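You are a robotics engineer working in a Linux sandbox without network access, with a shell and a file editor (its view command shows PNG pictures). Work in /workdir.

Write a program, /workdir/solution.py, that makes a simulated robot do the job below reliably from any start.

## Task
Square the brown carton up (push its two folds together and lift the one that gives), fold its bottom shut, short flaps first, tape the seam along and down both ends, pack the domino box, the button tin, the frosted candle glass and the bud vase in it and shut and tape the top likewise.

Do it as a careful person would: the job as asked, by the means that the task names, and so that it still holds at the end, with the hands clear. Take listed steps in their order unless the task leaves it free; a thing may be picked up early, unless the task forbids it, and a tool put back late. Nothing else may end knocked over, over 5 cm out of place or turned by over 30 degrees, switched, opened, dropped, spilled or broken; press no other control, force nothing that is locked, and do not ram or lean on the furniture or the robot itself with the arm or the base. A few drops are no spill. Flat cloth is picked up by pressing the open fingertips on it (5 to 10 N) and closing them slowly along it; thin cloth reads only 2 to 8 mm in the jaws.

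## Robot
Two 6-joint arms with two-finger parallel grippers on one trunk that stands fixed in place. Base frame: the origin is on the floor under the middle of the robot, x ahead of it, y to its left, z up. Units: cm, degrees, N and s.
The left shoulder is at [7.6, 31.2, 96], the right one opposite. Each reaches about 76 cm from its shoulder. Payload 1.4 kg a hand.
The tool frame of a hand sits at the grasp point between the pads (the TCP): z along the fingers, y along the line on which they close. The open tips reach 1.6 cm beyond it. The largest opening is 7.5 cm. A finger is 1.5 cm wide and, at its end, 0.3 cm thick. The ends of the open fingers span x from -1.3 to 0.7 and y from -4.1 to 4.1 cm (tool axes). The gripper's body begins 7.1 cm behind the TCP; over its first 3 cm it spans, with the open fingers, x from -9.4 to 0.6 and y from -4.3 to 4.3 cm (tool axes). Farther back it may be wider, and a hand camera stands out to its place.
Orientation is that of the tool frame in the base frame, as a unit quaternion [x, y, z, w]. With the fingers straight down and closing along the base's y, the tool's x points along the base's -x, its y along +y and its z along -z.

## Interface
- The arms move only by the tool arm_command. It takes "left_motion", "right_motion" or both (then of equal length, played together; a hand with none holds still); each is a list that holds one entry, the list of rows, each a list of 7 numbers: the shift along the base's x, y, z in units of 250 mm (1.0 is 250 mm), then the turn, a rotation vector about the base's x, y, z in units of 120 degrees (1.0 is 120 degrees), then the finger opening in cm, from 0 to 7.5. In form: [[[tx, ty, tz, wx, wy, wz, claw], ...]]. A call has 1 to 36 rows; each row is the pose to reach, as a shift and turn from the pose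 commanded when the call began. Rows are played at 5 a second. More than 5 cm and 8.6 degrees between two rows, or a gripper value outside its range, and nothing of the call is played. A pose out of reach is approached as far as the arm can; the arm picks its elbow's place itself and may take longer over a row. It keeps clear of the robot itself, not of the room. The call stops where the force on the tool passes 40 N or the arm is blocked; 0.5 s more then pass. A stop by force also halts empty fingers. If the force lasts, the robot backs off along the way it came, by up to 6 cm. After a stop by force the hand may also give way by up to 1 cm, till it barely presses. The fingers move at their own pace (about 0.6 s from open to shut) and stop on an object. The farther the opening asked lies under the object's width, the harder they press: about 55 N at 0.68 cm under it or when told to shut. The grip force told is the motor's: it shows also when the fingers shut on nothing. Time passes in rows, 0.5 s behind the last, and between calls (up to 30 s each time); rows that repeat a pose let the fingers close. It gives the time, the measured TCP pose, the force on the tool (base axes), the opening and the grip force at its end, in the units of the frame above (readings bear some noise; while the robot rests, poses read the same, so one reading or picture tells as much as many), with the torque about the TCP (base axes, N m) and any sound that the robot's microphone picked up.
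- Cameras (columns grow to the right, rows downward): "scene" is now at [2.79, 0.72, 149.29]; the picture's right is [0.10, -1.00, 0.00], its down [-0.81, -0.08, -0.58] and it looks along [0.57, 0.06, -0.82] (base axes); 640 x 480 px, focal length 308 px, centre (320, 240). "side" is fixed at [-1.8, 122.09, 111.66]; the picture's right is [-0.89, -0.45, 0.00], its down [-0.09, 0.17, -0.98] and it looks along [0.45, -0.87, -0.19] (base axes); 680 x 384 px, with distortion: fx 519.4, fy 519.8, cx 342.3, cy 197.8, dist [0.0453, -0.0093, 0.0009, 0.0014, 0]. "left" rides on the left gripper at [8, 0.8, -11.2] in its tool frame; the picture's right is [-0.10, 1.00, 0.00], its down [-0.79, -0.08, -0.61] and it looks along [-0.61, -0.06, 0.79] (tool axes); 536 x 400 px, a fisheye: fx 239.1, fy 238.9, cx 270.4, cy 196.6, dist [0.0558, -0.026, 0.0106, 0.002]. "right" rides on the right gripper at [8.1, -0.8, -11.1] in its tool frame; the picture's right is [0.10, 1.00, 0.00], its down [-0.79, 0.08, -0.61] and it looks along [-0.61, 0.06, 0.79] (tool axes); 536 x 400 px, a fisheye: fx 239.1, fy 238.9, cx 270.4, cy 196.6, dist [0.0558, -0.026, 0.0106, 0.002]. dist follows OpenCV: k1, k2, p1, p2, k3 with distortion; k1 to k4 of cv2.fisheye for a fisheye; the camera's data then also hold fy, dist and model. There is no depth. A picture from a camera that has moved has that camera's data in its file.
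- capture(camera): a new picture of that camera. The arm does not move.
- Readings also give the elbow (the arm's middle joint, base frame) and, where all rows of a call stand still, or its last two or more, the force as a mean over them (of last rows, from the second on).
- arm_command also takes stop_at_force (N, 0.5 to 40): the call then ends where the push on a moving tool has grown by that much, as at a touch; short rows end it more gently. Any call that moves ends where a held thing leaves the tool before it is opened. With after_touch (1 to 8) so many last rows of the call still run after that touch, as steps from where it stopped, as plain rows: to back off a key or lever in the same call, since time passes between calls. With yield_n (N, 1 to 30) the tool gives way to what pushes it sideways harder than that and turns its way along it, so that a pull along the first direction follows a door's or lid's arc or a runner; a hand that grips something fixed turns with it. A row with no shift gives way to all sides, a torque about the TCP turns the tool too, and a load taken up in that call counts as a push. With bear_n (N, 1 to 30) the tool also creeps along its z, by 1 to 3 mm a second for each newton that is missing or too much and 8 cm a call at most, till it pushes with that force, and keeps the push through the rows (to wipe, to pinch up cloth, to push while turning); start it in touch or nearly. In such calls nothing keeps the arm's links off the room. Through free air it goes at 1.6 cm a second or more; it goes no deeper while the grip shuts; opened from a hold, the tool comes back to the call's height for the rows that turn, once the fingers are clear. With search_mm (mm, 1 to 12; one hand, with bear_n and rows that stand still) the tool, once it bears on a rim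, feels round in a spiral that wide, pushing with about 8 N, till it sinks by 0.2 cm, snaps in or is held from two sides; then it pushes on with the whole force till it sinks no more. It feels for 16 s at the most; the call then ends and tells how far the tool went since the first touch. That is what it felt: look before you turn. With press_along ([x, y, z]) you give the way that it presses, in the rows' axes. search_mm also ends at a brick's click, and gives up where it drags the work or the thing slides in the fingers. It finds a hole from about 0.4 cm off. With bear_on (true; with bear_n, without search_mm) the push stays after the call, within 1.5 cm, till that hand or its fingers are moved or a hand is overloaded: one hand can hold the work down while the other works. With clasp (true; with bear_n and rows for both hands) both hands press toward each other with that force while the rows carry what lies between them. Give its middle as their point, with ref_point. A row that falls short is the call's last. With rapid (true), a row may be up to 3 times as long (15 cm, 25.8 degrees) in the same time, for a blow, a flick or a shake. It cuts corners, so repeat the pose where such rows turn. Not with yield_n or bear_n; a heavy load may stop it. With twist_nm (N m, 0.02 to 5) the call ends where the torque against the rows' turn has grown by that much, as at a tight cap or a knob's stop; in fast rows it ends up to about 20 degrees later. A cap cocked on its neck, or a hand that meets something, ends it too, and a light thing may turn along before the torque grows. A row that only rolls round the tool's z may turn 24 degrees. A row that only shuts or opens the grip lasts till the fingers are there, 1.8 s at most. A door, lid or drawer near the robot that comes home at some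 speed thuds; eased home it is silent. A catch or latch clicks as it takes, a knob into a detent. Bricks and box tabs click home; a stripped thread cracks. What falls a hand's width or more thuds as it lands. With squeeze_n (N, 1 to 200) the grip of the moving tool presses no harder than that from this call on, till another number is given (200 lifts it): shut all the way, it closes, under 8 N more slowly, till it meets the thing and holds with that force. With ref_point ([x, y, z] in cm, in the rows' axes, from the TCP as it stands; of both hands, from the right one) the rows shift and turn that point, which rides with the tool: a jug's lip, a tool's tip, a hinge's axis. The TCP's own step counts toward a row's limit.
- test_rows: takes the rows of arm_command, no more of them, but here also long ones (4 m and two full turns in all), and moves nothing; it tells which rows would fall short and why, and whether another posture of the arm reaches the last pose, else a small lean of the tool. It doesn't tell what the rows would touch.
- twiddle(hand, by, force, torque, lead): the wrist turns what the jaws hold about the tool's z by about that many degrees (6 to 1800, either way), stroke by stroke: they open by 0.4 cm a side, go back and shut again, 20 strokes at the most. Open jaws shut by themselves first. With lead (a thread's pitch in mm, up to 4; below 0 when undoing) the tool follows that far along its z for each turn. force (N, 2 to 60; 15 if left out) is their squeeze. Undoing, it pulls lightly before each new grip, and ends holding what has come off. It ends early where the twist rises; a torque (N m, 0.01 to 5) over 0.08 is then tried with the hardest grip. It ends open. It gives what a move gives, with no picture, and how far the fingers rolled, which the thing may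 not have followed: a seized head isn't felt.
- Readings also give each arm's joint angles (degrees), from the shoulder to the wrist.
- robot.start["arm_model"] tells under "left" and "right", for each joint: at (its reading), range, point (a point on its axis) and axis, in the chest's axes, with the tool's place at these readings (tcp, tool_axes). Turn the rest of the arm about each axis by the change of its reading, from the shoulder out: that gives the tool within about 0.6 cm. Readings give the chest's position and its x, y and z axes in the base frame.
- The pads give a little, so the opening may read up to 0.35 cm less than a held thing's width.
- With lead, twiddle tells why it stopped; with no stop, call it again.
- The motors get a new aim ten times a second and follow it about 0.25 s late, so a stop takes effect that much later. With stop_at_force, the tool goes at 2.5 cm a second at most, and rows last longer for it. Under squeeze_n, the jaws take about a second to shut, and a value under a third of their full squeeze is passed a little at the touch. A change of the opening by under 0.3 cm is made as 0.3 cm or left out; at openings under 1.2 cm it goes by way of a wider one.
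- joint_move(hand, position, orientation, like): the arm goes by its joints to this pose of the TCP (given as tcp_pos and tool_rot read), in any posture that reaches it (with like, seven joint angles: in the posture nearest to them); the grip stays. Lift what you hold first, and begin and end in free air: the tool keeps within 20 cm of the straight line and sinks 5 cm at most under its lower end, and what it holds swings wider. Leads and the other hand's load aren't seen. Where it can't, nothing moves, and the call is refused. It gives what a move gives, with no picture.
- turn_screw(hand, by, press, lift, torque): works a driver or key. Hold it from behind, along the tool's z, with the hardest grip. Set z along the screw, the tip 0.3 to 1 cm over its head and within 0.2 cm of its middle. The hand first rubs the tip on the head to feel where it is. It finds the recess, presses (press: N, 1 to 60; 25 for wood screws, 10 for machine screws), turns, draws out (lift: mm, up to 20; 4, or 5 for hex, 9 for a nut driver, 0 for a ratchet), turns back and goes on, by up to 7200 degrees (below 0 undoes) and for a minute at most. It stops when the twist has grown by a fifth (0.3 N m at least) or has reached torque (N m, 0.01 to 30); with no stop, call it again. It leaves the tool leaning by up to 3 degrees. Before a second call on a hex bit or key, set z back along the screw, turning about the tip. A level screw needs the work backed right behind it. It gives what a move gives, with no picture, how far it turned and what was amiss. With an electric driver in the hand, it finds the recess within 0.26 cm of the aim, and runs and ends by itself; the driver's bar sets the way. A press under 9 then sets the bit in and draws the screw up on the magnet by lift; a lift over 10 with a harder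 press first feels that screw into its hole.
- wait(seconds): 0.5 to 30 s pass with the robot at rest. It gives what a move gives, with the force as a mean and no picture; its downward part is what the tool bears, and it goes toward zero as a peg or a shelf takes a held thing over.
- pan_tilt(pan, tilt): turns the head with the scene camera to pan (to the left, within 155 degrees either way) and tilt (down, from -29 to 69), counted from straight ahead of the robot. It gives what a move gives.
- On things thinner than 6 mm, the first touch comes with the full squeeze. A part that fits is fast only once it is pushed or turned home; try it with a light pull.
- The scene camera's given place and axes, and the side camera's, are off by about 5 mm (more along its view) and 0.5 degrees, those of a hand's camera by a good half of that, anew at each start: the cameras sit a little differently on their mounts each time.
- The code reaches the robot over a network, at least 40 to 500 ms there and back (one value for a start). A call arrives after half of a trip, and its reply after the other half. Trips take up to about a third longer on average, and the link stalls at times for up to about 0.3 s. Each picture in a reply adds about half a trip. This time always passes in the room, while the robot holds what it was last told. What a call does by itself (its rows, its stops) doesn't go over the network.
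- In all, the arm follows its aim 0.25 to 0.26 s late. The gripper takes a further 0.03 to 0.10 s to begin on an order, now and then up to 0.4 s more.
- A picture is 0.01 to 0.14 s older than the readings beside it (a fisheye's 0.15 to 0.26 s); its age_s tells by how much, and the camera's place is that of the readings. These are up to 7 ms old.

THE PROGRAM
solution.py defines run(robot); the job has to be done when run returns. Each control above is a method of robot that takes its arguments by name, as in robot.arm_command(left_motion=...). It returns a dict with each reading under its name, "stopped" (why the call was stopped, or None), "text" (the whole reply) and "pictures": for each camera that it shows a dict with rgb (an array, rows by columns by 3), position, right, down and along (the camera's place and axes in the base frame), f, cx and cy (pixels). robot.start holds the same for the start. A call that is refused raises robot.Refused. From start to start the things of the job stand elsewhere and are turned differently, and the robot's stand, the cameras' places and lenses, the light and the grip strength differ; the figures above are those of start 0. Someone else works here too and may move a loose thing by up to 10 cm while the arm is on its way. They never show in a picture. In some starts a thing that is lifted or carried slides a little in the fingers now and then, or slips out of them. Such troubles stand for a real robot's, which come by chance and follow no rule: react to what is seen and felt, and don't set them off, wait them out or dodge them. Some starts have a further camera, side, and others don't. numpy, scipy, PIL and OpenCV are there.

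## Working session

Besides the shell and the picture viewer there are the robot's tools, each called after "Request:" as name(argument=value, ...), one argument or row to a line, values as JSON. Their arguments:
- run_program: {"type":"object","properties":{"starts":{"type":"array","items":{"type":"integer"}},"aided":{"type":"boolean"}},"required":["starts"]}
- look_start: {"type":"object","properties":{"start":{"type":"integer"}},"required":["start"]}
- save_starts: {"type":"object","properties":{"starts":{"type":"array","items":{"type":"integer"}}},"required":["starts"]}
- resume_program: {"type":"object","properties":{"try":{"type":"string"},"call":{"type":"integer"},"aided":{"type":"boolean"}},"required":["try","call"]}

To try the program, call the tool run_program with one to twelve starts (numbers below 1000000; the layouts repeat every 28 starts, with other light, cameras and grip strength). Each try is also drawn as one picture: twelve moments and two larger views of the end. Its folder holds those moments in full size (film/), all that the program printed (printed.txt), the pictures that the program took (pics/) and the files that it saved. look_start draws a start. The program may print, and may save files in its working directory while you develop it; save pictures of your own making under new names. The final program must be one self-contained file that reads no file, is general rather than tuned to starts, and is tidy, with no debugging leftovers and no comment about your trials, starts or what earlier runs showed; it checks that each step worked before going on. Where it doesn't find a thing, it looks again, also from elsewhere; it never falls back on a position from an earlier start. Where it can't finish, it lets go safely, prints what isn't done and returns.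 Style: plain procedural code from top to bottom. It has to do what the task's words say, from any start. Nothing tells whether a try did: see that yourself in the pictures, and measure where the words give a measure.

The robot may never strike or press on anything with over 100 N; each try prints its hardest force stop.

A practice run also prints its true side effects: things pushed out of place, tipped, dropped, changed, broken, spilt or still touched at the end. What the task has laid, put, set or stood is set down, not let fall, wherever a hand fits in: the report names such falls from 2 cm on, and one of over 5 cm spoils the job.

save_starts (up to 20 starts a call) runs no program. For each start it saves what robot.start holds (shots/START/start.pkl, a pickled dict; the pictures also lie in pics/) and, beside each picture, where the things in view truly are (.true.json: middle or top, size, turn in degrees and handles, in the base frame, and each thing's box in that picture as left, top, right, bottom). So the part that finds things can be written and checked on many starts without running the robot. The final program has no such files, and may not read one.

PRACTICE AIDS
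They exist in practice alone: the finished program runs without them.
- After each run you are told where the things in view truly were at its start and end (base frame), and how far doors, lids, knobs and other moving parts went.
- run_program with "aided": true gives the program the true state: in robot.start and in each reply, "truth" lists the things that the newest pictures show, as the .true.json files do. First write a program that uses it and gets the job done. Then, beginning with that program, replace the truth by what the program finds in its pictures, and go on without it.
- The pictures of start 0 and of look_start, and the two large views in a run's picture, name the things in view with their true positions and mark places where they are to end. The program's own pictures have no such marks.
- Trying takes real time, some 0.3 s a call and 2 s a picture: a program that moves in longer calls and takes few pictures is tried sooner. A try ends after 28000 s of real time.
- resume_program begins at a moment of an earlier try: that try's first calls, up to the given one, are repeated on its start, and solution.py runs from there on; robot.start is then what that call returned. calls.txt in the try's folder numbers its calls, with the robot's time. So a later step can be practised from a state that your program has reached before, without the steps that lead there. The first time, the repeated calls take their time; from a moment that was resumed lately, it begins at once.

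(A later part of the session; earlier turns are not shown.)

```bash
cd /workdir && cat src/35_hands.py src/45_tape.py
```

```text
# ---------------------------------------------------------------- taking things and setting them down

# How each thing is gripped for packing: the height, the lean, and for each hand that can do it how far beyond the
# thing's middle it grips and where in the carton (across, along) it then has room to go down.
THINGS = {
    'domino box': dict(height=2.4, lean=24, hands=dict(left=(1.8, 3.9, -4.2), right=(3.9, 3.9, 3.0))),
    'button tin': dict(height=2.4, lean=20, hands=dict(left=(2.0, -3.8, -3.7), right=(3.0, -3.8, 2.6))),
    'bud vase': dict(height=6.5, lean=48, hands=dict(right=(0.4, 2.7, 9.3))),
    'frosted candle glass': dict(height=4.6, lean=45, hands=dict(right=(0.0, -2.7, 7.8))),
}
# The width that the fingers read, their squeeze, the weight, and how far ahead of the thing's middle that bears.
HANDLING = {
    'domino box': (4.85, 30, 1.8, 0), 'button tin': (5.05, 30, 1.0, 0), 'bud vase': (2.55, 30, 1.0, 0),
    'frosted candle glass': (5.25, 30, 1.0, 0), 'tape gun': (2.1, 200, 5.5, 3),
}
CARRY = 101.0
TRIED = {}      # where each thing lay when a hand last went for it
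MISSED = []     # the things that the fingers have shut beside since they last held one


def hover(hand, p, R, width):
    """A pose at carrying height over p, drawn in toward the shoulder as far as the arm's reach asks."""
    p = vec(*p[:2], max(CARRY, p[2]))
    inward = unit(vec(6, 30 * SIDE[hand], p[2]) - p)
    for _ in range(20):
        if joints_for(hand, p, R)[0][2] > 40:
            break
        p = p + inward
    return p, reachable(hand, p, R), width


def rise(hand, width):
    """Lifts the hand straight up, and on to carrying height."""
    p, R, _ = AIM[hand]
    move(**{hand: (p + 3 * Z, R, width)}, speed=8)
    move(**{hand: [(p + 9 * Z, reachable(hand, p + 9 * Z, R), width), hover(hand, p + 9 * Z, R, width)]}, speed=15)


def seen_aside(hand, name):
    """How far the hand's camera sees a thing off its place, square to the line of sight; None if it is not there."""
    pic = picture(hand)
    claim(pic, parts_of('leaflet'))
    shows, (middle, turn) = fit_thing(pic, name, WORLD[name], reach=5)
    off = vec(*(middle - WORLD[name][0][:2]), 0)
    sight = unit(vec(*middle, TABLE + SIZE[name][2] / 2) - pic['position'])
    aside = unit(pose(hand)[1][:, 1] * vec(1, 1, 0))
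    aside = aside * (off @ aside) if name == 'tape gun' else off - sight * (off @ sight)
    print('hand sees', name, shows * 10, off, turn - WORLD[name][1], aside)
    there = shows > 0.12 and np.linalg.norm(aside) < 2.8 and np.linalg.norm(off) < 5.5 and abs(turn - WORLD[name][1]) < 16
    return aside if there else None


def take(hand, name, p, R):
    """Takes hold of a thing, steering by the hand's camera, and deeper after a miss.

    The camera has to see the thing there, unless it has lain there since the last try."""
    (middle, turn), (width, squeeze, weight, ahead) = WORLD[name], HANDLING[name]
    before, TRIED[name] = TRIED.get(name, vec(0, 0)), middle[:2]
    over, off = vec(*p[:2], TABLE + SIZE[name][2] + 3), 0 * Z
    move(**{hand: swing(hand, hover(hand, p, R, 7.5)) + [(over + 2 * Z, R, 7.5), (over, R, 7.5)]})
    for spot in (over - 0.5 * Z, p + 0.5 * min(MISSED.count(name), 2) * R[:, 2]):
        aside = seen_aside(hand, name)
        if aside is None and np.linalg.norm(before - middle[:2]) > 1:
            raise Trouble(f'the {name} is not where it was')
        off = off if aside is None else aside * vec(0.75, 0.75, 1.0)
        move(**{hand: (spot + off, R, 7.5)}, speed=6)
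    grip(hand, 0, squeeze)
    print('width', name, opening(hand) * 10); tell(name)
    if abs(opening(hand) - width) > 0.7:
        MISSED.append(name)
        raise Trouble(f'the {name} was missed')
    MISSED.clear()
    TAKEN[hand] = AIM[hand][:2]
    LOAD[hand] = (weight, R.T @ (vec(*middle[:2], p[2]) + ahead * rot(Z, turn) @ X - p))


def let_go(hand, width):
    """Takes the push off a thing that has been set down, and opens the fingers."""
    p, R, _ = AIM[hand]
    LOAD[hand] = EMPTY
    move(**{hand: (vec(*p[:2], max(p[2], pose(hand)[0][2] - 0.3)), R, 0)})
    grip(hand, width)


def lower(hand, p, R):
    """Lowers the thing in the hand the last bit, lets go when the table bears it, and rises."""
    move(**{hand: (p + 4 * Z, R, 0)}, speed=10, turn=30)
    move(**{hand: (vec(*p[:2], min(p[2], TAKEN[hand][0][2]) - 0.3), R, 0)}, speed=4)
    let_go(hand, 7.5)
    rise(hand, 7.5)


def set_down(hand, p, R):
    move(**{hand: swing(hand, hover(hand, p, R, 0)) + [(p + 9 * Z, reachable(hand, p + 9 * Z, R), 0)]}, speed=15, turn=35)
    lower(hand, p, R)


def withdraw():
    """After a mishap: backs both hands off, puts back what one of them still carries, and takes them out to the sides."""
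    ways = {}
    for hand in SIDE:
        LOAD[hand] = LOAD[hand] if opening(hand) > 1.2 else EMPTY
        (p, R), empty = pose(hand), LOAD[hand] is EMPTY
        width, back = min(opening(hand) + 2.2, 7.5) * empty, p + 2 * Z - 2.5 * R[:, 2]
        top = hover(hand, vec(*back[:2], 104 if empty else min(p[2] + 14, 116)), R, width)
        ways[hand] = [(p, R, AIM[hand][2])] + [(p, R, width)] * 4 + [(back, R, width), (vec(*back[:2], (back[2] + top[0][2]) / 2), R, width), top]
    move(**ways, speed=10)
    for hand in SIDE:
        if LOAD[hand] is not EMPTY:
            set_down(hand, *TAKEN[hand])
    rest('left', 'right')


# ---------------------------------------------------------------- the tape gun

# Points in the gun's own axes: toward its nose, toward its roll, and up as it lies on the table.
HANDLE = vec(-5.3, -1.72, -0.7)
ROLLER = vec(14.1, -5.1, 0)
# The two holds on the gun: the point that is gripped, and the tool's axes.
CARRYING = (vec(-8.5, -1.72, -0.7), DOWN)
WORKING = (HANDLE, rot(Y, -10) @ DOWN @ rot(Z, 180))


def gun_grasp(place, point, axes):
    B = rot(Z, place[1])
    return vec(*place[0][:2], TABLE + 2.6) + B @ point, B @ axes


def gun_at(mid, A, spot, tilt, ahead=0.0, down=0.0, roller=ROLLER):
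    """The pose with the roller at a spot (across, along, up) of the carton, pushing along the seam and down.

    Where the arm would be nearly stretched, the gun is tilted less."""
    for slope in tilt - np.arange(11):
        nose, roll = A @ vec(0, -cos(slope), -sin(slope)), A @ vec(0, -sin(slope), cos(slope))
        B = np.column_stack([nose, roll, np.cross(nose, roll)])
        p, R = mid + A @ spot + B @ (HANDLE - roller), B @ WORKING[1]
        if joints_for('right', p, R)[0][2] > 48:
            break
    return (*loaded('right', p, R, ahead * A[:, 1] - down * Z, WORKING[1].T @ (roller - HANDLE)), 0)


def on_gun(points):
    """Where the arm's readings put these points of the gun in the hand."""
    p, R = pose('right')
    return p + (points - HANDLE) @ WORKING[1] @ R.T


def roller_astray(pic, A):
    """How far from where the arm's readings put it a picture shows the band of yellow tape under the roller."""
    band = on_gun(ROLLER + rounded((0.3, -2.4), (0.3, 2.4), middle=(0.85, -0.7)))
    view = zoomed(pic, band, 5, 220)
    yellow = np.clip(-6 * view['tints'][..., 1] - 2, -1, 1)

    def worth(off):
        inside = paint(view, [band + A @ vec(*off, 0)]) > 0
        return yellow[inside].sum() / max(inside.sum(), 1) - spill(yellow, inside) - 0.003 * np.linalg.norm(off) ** 3
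    starts = itertools.product((-2, 0, 2), range(-3, 4))
    off, shows = max((climb(worth, start, vec(0.8, 0.8)) for start in starts), key=lambda found: found[1])
    print('roller', off, shows * 10)
    return vec(*off, 0) * (shows > 0.1)


def tape_missing(mid, A):
    """How many cm of the seam and of the near end show no tape."""
    pic = picture('scene')
    line = [(0, along, 5.6) for along in np.arange(-10.5, 10.6, 0.5)] + [(0, 11.4, up) for up in np.arange(2, 4.6, 0.5)]
    pixels = project(pic, mid + (np.array(line)[:, None] + np.arange(-1.0, 1.1, 0.5)[:, None] * X) @ A.T).astype(np.float32)
    tape = cv2.remap(likeness(pic['tints'], 'orange').astype(np.float32), pixels[..., 0], pixels[..., 1], cv2.INTER_LINEAR)
    print('tape', ''.join('%d' % np.clip(5 * (v + 1), 0, 9) for v in tape.mean(1)))
    return 0.5 * (tape.mean(1) < 0.3).sum()


def tape(mid, A, strokes):
    """Holds the flaps shut and runs the gun up the far end, along the seam and down the near end.

    The stroke is added to strokes once the far end is taped. Before each edge the push is taken off, or the soft
    arm would fling the roller over it."""
    roller = ROLLER.copy()  # where the roller truly is in the gun's axes, as far as that has been seen and felt
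    trim = np.zeros(3)      # how much farther the arm has to be sent to get it to a spot
    sounds = []

    def go(along, up, tilt, ahead=0.0, down=0.0, free=(0, 0)):
        spot, droop = vec(0, along, up), 3 * (roller - ROLLER)[1]
        sounds.append(move(right=gun_at(mid, A, spot + trim, tilt + droop, ahead, down, roller), speed=5, turn=20))
        at = A.T @ (on_gun(roller) - mid)
        trim[:] = np.clip(trim + np.clip(spot - at, -2, 2) * vec(0.4, *free), -2.5, 2.5)
        roll_log((along, up, tilt, ahead, down), at, trim, sounds[-1] + ' ' + str(roller - ROLLER))
        if abs(at[0]) > 3 or (down > 3 and (at[2] < 4 or at[1] < along - 2.5)):
            raise Trouble('the roller has left the seam')
        return at

    def truly_off(by):
        roller[:] += WORKING[1] @ pose('right')[1].T @ A @ by

    def astride_seam(along, up, down, width, lean, ahead=0.0):
        return tips_at('left', mid + A @ vec(0, along, up), leaning(-A @ rot(Z, -24) @ Y, lean), width, ahead * A[:, 1] - down * Z)

    def beside_seam(across, up, down, lean, ahead=0.0):
        return tips_at('left', mid + A @ vec(across, -2, up), leaning(-A[:, 0], lean), 6, ahead * A[:, 1] - down * Z)

    # Shut the flaps, and see where the carton and the roller have got to.
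    move(left=swing('left', astride_seam(5.5, 16, 0, 7.5, 34)))
    move(left=[astride_seam(5.5, *step) for step in ((9.5, 0, 7.5, 34), (7.5, 10, 7.5, 34), (6, 16, 6, 34), (6, 18, 5.5, 34, -1.5))], speed=6); angles()
    move(right=swing('right', gun_at(mid, A, vec(-14, -12, 12), 72)), speed=12, turn=30)
    move(right=gun_at(mid, A, vec(-8.5, -12, 9), 77), speed=5)
    call('wait', seconds=1)
    pic = picture('scene')
    _, shows, numbers = fit_carton(pic, vec(*carton_numbers()[:4], 90, 90, 90, 90))
    print('held', shows * 10, numbers, numbers[:3] - carton_numbers()[:3])
    if shows < 0.5 or (numbers[4:6].min() < 75 and not strokes):
        raise Trouble('the flaps do not lie shut')
    expect(mid=numbers[:2], turn=numbers[2], flaps=[90, 90, 90, 90])
    mid, A = vec(*numbers[:2], mid[2]), rot(Z, numbers[2]); mark('aim')
    truly_off(roller_astray(pic, A) - (0.25, -0.5, 1.0)[len(strokes) % 3] * X)

    # The far end. Fresh tape is heard to rip off the roll; if it is not, the roller is too far to one side.
    go(-15, 8, 78)
    for dodge in (0, 1.1, -2.2):
        truly_off(dodge * X)
        go(-14.5, 0.4, 84)
        go(-14.5, -0.8, 84, free=(0, 0.6))
        sounds.clear()
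        at, up = go(-12.6, -0.8, 84, 7), -0.8
        while at[2] < 3.5 and up < 8:
            up += 1.2 if at[2] < 1.5 else 0.7
            at = go(-12.6, up, 84, 7)
        if 'rip' in ''.join(sounds):
            break
        go(-13.5, up, 84)
    else:
        raise Trouble('the tape does not stick to the far end')
    strokes.append(mid)
    up = min(up, at[2] + 0.5)
    at = go(-12.6, up, 83, 1.5)
    truly_off(np.clip(-12.3 - at[1], -1.5, 1) * (at[1] < -10.6) * Y)
    while at[2] < 5.8 and up < 12:
        up += 0.8
        at = go(-12.6, up, 83, 1.5)

    # The seam. Halfway, the left hand makes way for the gun.
    for _ in range(6):
        if go(-9.6, 6.9, 80, 0, 0.5, (0.5, 0))[1] > -10.3:
            break
    for along, tilt, down in ((-10.2, 77, 4), (-10.0, 75, 8), (-7.5, 73, 9)):
        go(along, 6.7, tilt, 0, down, (0.6, 0))
    move(left=astride_seam(6, 6, 14, 5.5, 47), speed=6, turn=20)
    at = go(-3, 6.7, 72, 0, 9, (0.6, 0))
    truly_off(vec(-0.15, 0, 6.5 - at[2])); mark('half')
    move(left=[astride_seam(7, 6, 0, 5.5, 47), astride_seam(8, 8.5, 0, 5.5, 47)], speed=8); angles()
    move(left=[shifted('left', 12 * A[:, 0], 6), beside_seam(13, 10, 0, 47)])
    move(left=[beside_seam(*step, 47) for step in ((6, 8, 0), (5.7, 6, 0), (5.7, 6, 17))], speed=6); angles()
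    for along, tilt, down in ((3, 55, 9), (7, 46, 9), (10.2, 41, 8)):
        truly_off((6.5 - go(along, 6.7, tilt, 0, down, (0.6, 0))[2]) * Z)

    # The near end, with the left hand back by the seam, and a tilt that brings the blade to the tape.
    move(left=[beside_seam(*step) for step in ((5.7, 6, 0, 47), (5.7, 8, 0, 47), (2, 8, 0, 34), (2, 6, 0, 34), (2, 6, 20, 34),
                                               (2, 6, 20, 34, 2.5))], speed=8); angles()
    go(11.0, 6.7, 40, 0, 3)
    truly_off(0.55 * X)
    for along, up in ((14.2, 6.9), (14.2, 3.8), (13.4, 3.4)):
        go(along, up, 38, free=(0.6, 0.6 * (up < 5)))
    for up, push in ((3.3, 3), (3.3, 7), (1.5, 7), (0.2, 7), (0.2, 7), (0.2, 7)):
        if go(12.6, up, 38 if up > 3 else 41, -push, 0, (0, 0.6))[2] < 0.7:
            break
    for tilt, push in ((46, 6), (51, 4.5), (55, 3)):
        if 'snap' not in ''.join(sounds).split('rip')[-1]:
            go(12.6, 0.3, tilt, -push)
    move(right=gun_at(mid, A, vec(0, 16, 2), 50, roller=roller), speed=5)
    move(right=[gun_at(mid, A, vec(0, 17, 13), 55), gun_at(mid, A, vec(-15, 9, 14), 48)], speed=12)
    move(left=[beside_seam(*step) for step in ((2, 6, 20, 34), (2, 6, 0, 34), (9, 15, 0, 47))], speed=8); angles()
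```

```bash
cd /workdir && cat src/40_carton.py src/42_turn.py
```

```text
# ---------------------------------------------------------------- making up the carton

def drag(middle, to, spin):
    """Presses on the flat carton with both hands and slides it over the table. A hand that trails pulls harder."""
    def spot(hand, f):
        return middle + f * (to - middle) + rot(Z, (f - 0.5) * spin) @ Y * 10 * SIDE[hand] + Z

    def hand_at(hand, f, up=0.0, push=0 * Z):
        outward = spot(hand, f) - vec(6, 30 * SIDE[hand], TABLE + 1)
        return tips_at(hand, spot(hand, f) + up * Z, leaning(unit(outward), 8), 0, push)
    move(**{hand: swing(hand, hand_at(hand, 0, 16)) for hand in SIDE})
    move(**{hand: hand_at(hand, 0, 2.5) for hand in SIDE})
    move(**{hand: hand_at(hand, 0, 0, -6 * Z) for hand in SIDE}, speed=4)
    landed = {hand: fingertips(hand) - spot(hand, 0) for hand in SIDE}
    pull = {hand: capped(spot(hand, 1) - spot(hand, 0), 3) for hand in SIDE}
    for f in (0.25, 0.5, 0.75, 1, 1, 1):
        move(**{hand: hand_at(hand, f, 0, pull[hand] - 6.5 * Z) for hand in SIDE}, speed=7)
        for hand in SIDE:
            pull[hand] = capped(pull[hand] + vec(0.9, 0.9, 0) * (spot(hand, f) + landed[hand] - fingertips(hand)), 6)
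    move(**{hand: [hand_at(hand, 1, 0, -4 * Z), hand_at(hand, 1, 2), hand_at(hand, 1, 16)] for hand in SIDE}, speed=15)


def square_up(middle, A, widths):
    """Pushes the two folds together and lifts the right one, which gives.

    The lower finger of each hand rests on the table, so the opening sets the height at which the upper one meets
    its fold."""
    along = A[:, 1]
    R = {hand: A @ rot(X, -28 * SIDE[hand]) @ DOWN for hand in SIDE}
    width = dict(zip(SIDE, widths))

    def before(hand, up):
        return tips_at(hand, middle + SIDE[hand] * (20.5 + 0.44 * width[hand]) * along + up * Z, R[hand], width[hand])

    def pushing(hand, p, push):
        return (*loaded(hand, p, R[hand], push), width[hand])

    def arc(angle):
        return right + 15 * (along * (1 - cos(angle)) + Z * sin(angle))

    def squeeze(*steps):
        move(left=[pushing('left', left, -force * along - 5 * Z) for angle, force in steps],
             right=[pushing('right', arc(angle), force * unit(left - arc(angle))) for angle, force in steps], speed=7)
        angles()
    move(**{hand: swing(hand, before(hand, 17)) for hand in SIDE})
    move(**{hand: before(hand, 2.4) for hand in SIDE})
    move(**{hand: before(hand, -0.4) for hand in SIDE}, speed=3)
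    left, right = (pose(hand)[0] for hand in SIDE)
    move(left=pushing('left', left, -along - 5 * Z),
         right=[pushing('right', right + far * along, 2.5 * along - 3 * Z) for far in (0, 4.2)], speed=4)
    left, right = (vec(*pose(hand)[0][:2], p[2]) for hand, p in zip(SIDE, (left, right)))
    squeeze((0, 12), (3, 22), (10, 22), (16, 16), (24, 13))
    squeeze((32, 11), (44, 9), (56, 7), (70, 6), (84, 5))
    squeeze((70, 2), (55, 1), (42, 0))
    move(right=[shifted('right', 4 * Z - 3 * along), shifted('right', 9 * Z - 4 * along)],
         left=[before('left', 2), before('left', 17)], speed=12)


def pinch(hand, force):
    """Shuts the fingers on one layer of card."""
    width = grip(hand, 0, force); angles()
    if not 0.12 < width < 0.55:
        raise Trouble('a flap was missed')


def flap_grip(root, A, slope, lean=54):
    """The right hand's pose on the flap that points to the robot from root and rises by slope."""
    d = A @ rot(Y, slope) @ X
    return root - 5.0 * d, frame(d * cos(lean) + A[:, 1] * sin(lean), d)


def stand_up(root, A, end):
    """Pinches the upper bottom flap of the lying carton and stands it bottom up. The hand keeps its hold.

    The wrist cannot come level with the flap, so the hand rises while it shuts and the carton tilts into its grip."""
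    B, R = A @ rot(Y, 42), flap_grip(root, A, 42)[1]

    def under(ahead, up, width):
        return root + A @ vec(ahead - 7.5, 0, up) + B @ vec(2.8, 0, width / 2), R, width
    move(right=swing('right', under(-6, 9, 7.5)))
    move(right=[under(-5.5, 0.7, 7.5), under(0.3, 0.3, 7.5), under(0.3, 0.5, 4.4)], speed=7); angles()
    move(right=[under(1.5, 3.5, 3.2), under(2.7, 6.5, 2.2), under(4, 9.5, 0), under(5, 12.5, 0)], speed=8, squeeze_n=200); angles()
    pinch('right', 200)
    move(right=[(*flap_grip(vec(*root[:2], TABLE + 22), A, 65), 0), (*flap_grip(end + vec(-5, 0, 5), np.eye(3), 90), 0),
                (*flap_grip(end + vec(-1, 0, 3), np.eye(3), 95), 0)], speed=8, turn=30); angles()
    move(right=[(*flap_grip(end + by, np.eye(3), slope), 0) for by, slope in ((vec(-1, 0, 1), 97), (-0.3 * Z, 95))], speed=4); angles()


# ---------------------------------------------------------------- folding flaps

def hinge(mid, A, side):
    """The middle of an upper flap's crease, and the way out from it."""
    return mid + A @ (side * vec(7.67, 11.17, 0)) + Z * (5.1 if side[0] else 4.7), A @ side


def astride(hand, root, out, toward, lean, width, up=5.0, roll=0.0, push=(0, 0, 0)):
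    """The pose with a finger on either side of a standing flap, rolled inward about its crease."""
    Q = rot(np.cross(out, Z), roll)
    return tips_at(hand, root + up * Q[:, 2], Q @ leaning(toward, lean), width, push)


def facing(hand, root, out, inward, up, lean, sideways=0.0, down=0.0, width=4.0):
    """The pose of a hand that comes from outside a wall, with its fingertips so far inward and up from the crease."""
    return tips_at(hand, root - inward * out + up * Z, leaning(-out, lean), width, -sideways * out - down * Z)


def on_flap(hand, root, out, angle, lean, force, width=4.0):
    """The pose with the fingertips on a flap that is folded in by angle, pushing square to it."""
    c, s, slope = cos(angle), sin(angle), max(angle, 24)
    return facing(hand, root, out, 5.7 * s - 0.5 * c, 5.7 * c + 0.5 * s, lean, force * cos(slope), force * sin(slope), width)


def push_flap(hand, root, out, angle, goal, leans, backing):
    """Pushes a flap on from an angle to the goal: harder where it holds back, farther out where the fingertips slip.

    The hand's lean goes from the first of the leans to the second; backing gives the other hand's pose for a force
    and its slope. Gives the force that was needed at the end."""
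    force, slip = 3.0, 0.0
    for _ in range(24):
        ahead = angle + 12
        aim = root + slip * (Z * cos(angle) - out * sin(angle))
        move(**{hand: on_flap(hand, aim, out, ahead, np.interp(ahead, (42, 80), leans), force),
                OTHER[hand]: backing(force, max(ahead, 24))}, speed=6); angles()
        tip = fingertips(hand) - root
        angle, lever = bearing((tip[2], -tip @ out)) + 5, np.hypot(tip[2], tip @ out)
        force, slip = max(2.0, force + 0.13 * (ahead - angle)), np.clip(slip + 0.5 * (5.4 - lever), 0, 2)
        print('    push', angle, force, lever, slip)
        if force > 15 or lever < 2.5:
            break
        if angle > goal:
            return force
    raise Trouble('a flap is stuck')


def take_far_flap(root, A, end):
    """Pinches the far flap of the carton that stands bottom up, and slides it into place. The hand keeps its hold."""
    p, R = flap_grip(root, A, 90)
    ajar = p + 1.5 * A[:, 0]
    move(right=swing('right', (ajar + 8 * Z, R, 7.5)))
    move(right=[(ajar, R, 7.5), (p, R, 3)], speed=7)
    pinch('right', 200)
    move(right=(*flap_grip(end, np.eye(3), 95), 0), speed=6, turn=25)


def bend_walls(mid, shear):
    """With the right hand still on the far flap: takes the near one, and bends the walls over so that they stay open.

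    The left hand goes in at the flap's middle, where the tube is wide, and opens it as it slides toward the corner."""
    def holds(shear, force=0.0, width=0.0, along=6.0, lean=42, up=4.5):
        across, push = 7.67 * rot(Z, shear) @ X, force * rot(Z, shear) @ Y
        return dict(left=astride('left', mid - across + vec(0, along, 5.1), -X, -Y, lean, width, up, push=-push),
                    right=(*loaded('right', *flap_grip(mid + across + 4.9 * Z, np.eye(3), 96), push), 0))

    def go(*steps, **how):
        move(**{hand: [holds(*step)[hand] for step in steps] for hand in SIDE}, **how); angles()
    move(left=swing('left', holds(shear, 0, 7.5, -0.5, 25, 11)['left']))
    go((shear, 0, 7.5, -0.5, 25), speed=8)
    go((max(shear, -48), 0, 2.6, 0, 25), (-32, 0, 1.6, 4, 36), (-28, 0, 1.6), speed=6)
    pinch('left', 200)
    go((-25, 2), (-10, 3), (10, 4), (28, 5), (45, 5), speed=5)
    go((30, 2), (15, 0), (0, 0), speed=5)
    grip('left', 5)
    move(left=holds(0, 0, 5, up=12)['left'], speed=10); angles()


def fold_first(mid, angle):
    """With the right hand still on the far flap: sets the walls square, and folds the left flap, which keeps them so.

    A flap that still stands is first rolled in between the long ones in a pinch. Then it is pushed near the held
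    corner. If it jams, the right hand rocks the tube to and fro through its square shape."""
    sway = itertools.cycle((-1, 1))

    def anchor(slope, push=0.0):
        return (*loaded('right', *flap_grip(mid + vec(7.67, 0, 4.9), np.eye(3), slope), push * vec(-0.4, 0.5, 0)), 0)
    root, out = hinge(mid, np.eye(3), Y)
    if angle < 16:
        flap = ('left', root + 2.8 * X, out, X, 50)
        ajar = ('left', root + 2.8 * X + (1 - 3.75 * sin(angle)) * out, out, X, 50, 7.5)
        move(left=swing('left', astride(*ajar, up=12)), right=anchor(99))
        move(left=astride(*ajar), speed=10)
        move(left=[astride(*flap, 4), astride(*flap, 2)], speed=4)
        pinch('left', 40)
        for roll in (16, 26, 35, 43):
            move(left=astride(*flap, 0, roll=roll), speed=6, turn=25); angles()
            if np.linalg.norm(rotvec(pose('left')[1] @ AIM['left'][1].T)) > 4.5:
                break
        move(left=[astride(*flap, width, up, 0.45 * roll) for width, up in ((0, 5), (4, 5), (4, 12))], speed=8); angles()
    corner = root + 2.8 * X
    move(left=swing('left', facing('left', corner, out, -1, 11, 42)) + [facing('left', corner, out, -1, 5.8, 42)], right=anchor(97))
    push_flap('left', corner, out, 8, 72, (43, 43), lambda force, _: anchor(97, force * next(sway) if force > 4.5 else 0))
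    move(left=[on_flap('left', corner, out, 35, 42, 0), facing('left', corner, out, 1, 10, 40)], right=anchor(97), speed=10); angles()
    crease_down(mid - 2 * X, np.eye(3), left=135)
    grip('right', 4)
    move(right=shifted('right', vec(0, -5, 6)), speed=12)


def fold(hand, mid, A, side, lean=42):
    """Pushes a flap over with one hand while the other, at this lean, backs the opposite wall.

    Till the crease has given, the hand is kept upright, so that its sloping side bears on the flap's rim."""
    other, (root, out), wall = OTHER[hand], hinge(mid, A, side), hinge(mid, A, -side)

    def backing(force, slope=0.0):
        return facing(other, *wall, -0.5, -1.2, lean, force * cos(slope), width=6)
    above, beside = facing(other, *wall, -4.5, 11, lean, width=6), facing(other, *wall, -3, -1.2, lean, width=6)
    move(**{hand: swing(hand, facing(hand, root, out, -6, 11, 25)), other: swing(other, above)})
    move(**{hand: facing(hand, root, out, -5.5, 5.6, 16), other: beside})
    move(**{hand: on_flap(hand, root, out, -20, 11, 0), other: backing(0.5)}, speed=6)
    force = push_flap(hand, root, out, -20, 68, (10, 37), backing)
    move(**{hand: on_flap(hand, root - 0.4 * out, out, 92, 38, max(8, force + 2.5)), other: backing(0.5)}, speed=6); angles()
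    move(**{hand: [on_flap(hand, root, out, 50, 45, 0), facing(hand, root, out, -2, 11, 45)], other: [beside, above]}, speed=12)
    angles()


def crease_down(mid, A, **depths):
    """Each of the named hands bends the half folded short flap on its side so far down; bent far, it stays level."""
    flaps = {hand: (hand, *hinge(mid, A, SIDE[hand] * Y)) for hand in depths}
    down = ((35, 42, 0), (60, 40, 1), (80, 38, 3), (97, 36, 4), (115, 32, 4), (135, 26, 4))
    move(**{hand: swing(hand, facing(*flaps[hand], 1, 10, 40)) for hand in depths})
    move(**{hand: [on_flap(*flaps[hand], *step) for step in down if step[0] <= depths[hand]] for hand in depths}, speed=6); angles()
    for hand in depths:
        if depths[hand] > 135:
            move(**{hand: [on_flap(*flaps[hand], *step) for step in ((152, 15, 4), (depths[hand], 9, 4))]}, speed=6); angles()
            move(**{hand: [on_flap(*flaps[hand], *step) for step in ((152, 15, 1), (130, 27, 1))]}, speed=10)
    move(**{hand: [on_flap(*flaps[hand], *step, 0) for step in ((min(depths[hand] * 0.8, 110), 32), (75, 36), (40, 40))]
            + [facing(*flaps[hand], -4, 12, 40)] for hand in depths}, speed=12); angles()


def turn_carton(mid, A, to, B):
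    """Pinches the near long flap with the left hand, and slides and turns the carton over the table."""
    def on_way(f, width, up=5.0):
        Q = turned(f * rotvec(B @ A.T)) @ A
        root, out = hinge(mid + f * (to - mid), Q, -X)
        return astride('left', root + 4 * Q[:, 1], out, -Q[:, 1], 42, width, up)
    move(left=swing('left', on_way(0, 7, 11)))
    move(left=on_way(0, 7, 4), speed=8)
    pinch('left', 40)
    move(left=[on_way(f, 0, 4.2) for f in (0.25, 0.5, 0.75, 1)], speed=8, turn=25); angles()
    grip('left', 5); angles()
    move(left=on_way(1, 5, 12), speed=10)


def spread_long(mid, A):
    """Bends both long flaps outward, because one that leans in bars the short flaps."""
    flaps = {}
    for hand, s in SIDE.items():
        root, out = hinge(mid, A, -s * X)
        flaps[hand] = (hand, root + 4.5 * s * A[:, 1], out, -s * A[:, 1], 42)

    def go(*steps, **how):
        move(**{hand: [astride(*flaps[hand], *step) for step in steps] for hand in SIDE}, **how); angles()
    move(**{hand: swing(hand, astride(*flaps[hand], 7, 11)) for hand in SIDE})
    go((7, 4), speed=8)
    for hand in SIDE:
        pinch(hand, 200)
    go((0, 4, -12), (0, 4, -24), (0, 4, -24), speed=6, turn=25)
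    go((0, 4, -6), (5, 4, -6), (5, 4, -6), (5, 12, 0), speed=8)


def catch_short(mid, A, angle):
    """Keeps both short flaps down under the left hand's sloping edge, and rolls the far flap in over them from an angle."""
    root, out = hinge(mid, A, X)
    flap = ('right', root - 7.5 * A[:, 1], out, A[:, 1], 62)
    R, edge = frame(-rot(Z, min(-18, bearing(A[:, 0]) - 6)) @ Y * sin(42) - Z * cos(42), Z), vec(-5.1, 0, -2.2)

    def bridge(along, up, down=0.0):
        return (*loaded('left', mid + A @ vec(-3.5, along, 4.7 + up) - R @ edge, R, -down * Z, edge), 0)

    def roll(to):
        move(right=astride(*flap, 0, 4.5, to, push=-3 * Z - 2 * out), speed=6, turn=25); angles()
        if np.linalg.norm(rotvec(pose('right')[1] @ AIM['right'][1].T)) > 20:
            raise Trouble('the far flap is stuck')
    move(left=swing('left', bridge(1, 12)), right=swing('right', astride(*flap, 7, 11, angle)))
    move(left=[bridge(1, 4.8), bridge(0, 2, 3), bridge(0, -0.7, 5)], right=astride(*flap, 7, 4.5, angle), speed=6); angles()
    pinch('right', 200)
    roll(24)
    roll(42)
    move(left=[bridge(0, 3), bridge(3, 13)], speed=8); angles()
    roll(55)
    roll(66)
    move(right=[astride(*flap, 0, 4.5, 36), astride(*flap, 3, 4.5, 34), astride(*flap, 3, 12, 25)], speed=8); angles()


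# ---------------------------------------------------------------- turning the carton over

def on_corner(hand, at, Q, pitch, gap, push):
    """The pose with the outer pad on a long wall, so far from the point at; the other finger is before the end wall."""
    s = SIDE[hand]
    B = Q @ rot(Y, pitch) @ rot(Z, -42 * s)
    R = frame(B[:, 0], -B[:, 2])
    tip = at + s * gap * Q[:, 1]
    p = tip - 1.6 * B[:, 0] - 3.0 * s * B[:, 1]
    return (*loaded(hand, p, R, push * (0.1 * Z - s * Q[:, 1]), R.T @ (tip - p)), 6.0)


def steer(mid, A, to, B):
    """Takes the long walls of the folded carton between the hands' outer pads, and slides and turns it over the table."""
    def at(hand, f, up, gap, push):
        Q = turned(f * rotvec(B @ A.T)) @ A @ rot(Z, -90)
        return on_corner(hand, mid + f * (to - mid) + up * Z, Q, 70, gap, push)

    def go(*steps, **how):
        move(**{hand: [at(hand, *step) for step in steps] for hand in SIDE}, **how); body()
    move(**{hand: swing(hand, at(hand, 0, 15, 11, 0)) + [at(hand, 0, 7, 10.5, 0)] for hand in SIDE})
    go((0, 3.2, 10, 0), (0, 3.2, 7.9, 0), (0, 3.2, 7.9, 4), speed=5)
    go(*[(f, 3.2, 7.9, 4) for f in (0.25, 0.5, 0.75, 1, 1)], speed=6, turn=20)
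    go((1, 3.2, 7.9, 0), (1, 3.6, 10, 0), (1, 15, 11, 0), speed=10)


def tip_over(mid, A, to):
    """Lifts the near end of the bottom-up carton between both hands, and stands the carton on its far end."""
    Q = A @ rot(Z, -90)
    ahead = Q[:, 0]

    def go(*steps, **how):
        move(**{hand: [on_corner(hand, at, Q, *step) for at, *step in steps] for hand in SIDE}, **how)
    start, end = mid - 7.3 * ahead + 0.5 * Z, vec(*to[:2], TABLE + 18.7)
    move(**{hand: swing(hand, on_corner(hand, start - 3 * ahead + 12 * Z, Q, 45, 11, 0)) for hand in SIDE})
    go((start - 2.5 * ahead + 4 * Z, 25, 10, 0), speed=10)
    go((start - 2.3 * ahead + 0.5 * Z, 16, 9.7, 0), speed=6)
    go(*[(start + 0.5 * ahead, 14, gap, push) for gap, push in ((9, 0), (7.9, 0), (7.9, 4))], speed=4); body()
    for f, up in ((0.1, 4), (0.3, 7), (0.5, 8), (0.75, 6), (1, 2.5)):
        go((start + f * (end - start) + up * Z, 14 + 76 * f, 7.9, 4.5), speed=8, turn=25); body()
    go((end - 0.5 * Z, 90, 7.9, 4), speed=4); body()
    go((end, 90, 7.9, 0), (end + Z, 90, 10, 0), (end + 9 * Z, 70, 14, 0), speed=6); body()


def set_upright(root, A, to):
    """Pinches the upper short flap of the carton that stands on its end, and sets the carton on its bottom."""
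    p, R = flap_grip(root, A, 8, 35)
    back = p - 7 * R[:, 2]
    move(right=swing('right', (back + 6 * Z, R, 7.5)))
    move(right=[(back + 0.5 * Z, R, 7.5), (p + 0.5 * Z, R, 7.5)], speed=8); body()
    pinch('right', 30); body()
    B, half = rot(Z, -90), rot(Z, (bearing(A[:, 0]) - 90) / 2)
    end = vec(*to[:2], TABLE + 10.05) + 11.17 * B[:, 0]
    steps = ((root + 5 * Z, A, 20), ((root + end) / 2 + 10 * Z, half, 60), (end + 6 * Z, B, 95))
    for step in steps:
        move(right=(*flap_grip(*step, 35), 0), speed=8, turn=30); body()
    move(right=(*flap_grip(end - 0.4 * Z, B, 92, 35), 0), speed=4); body()
    grip('right', 4)
    move(right=shifted('right', 8 * Z), speed=10); body()
```

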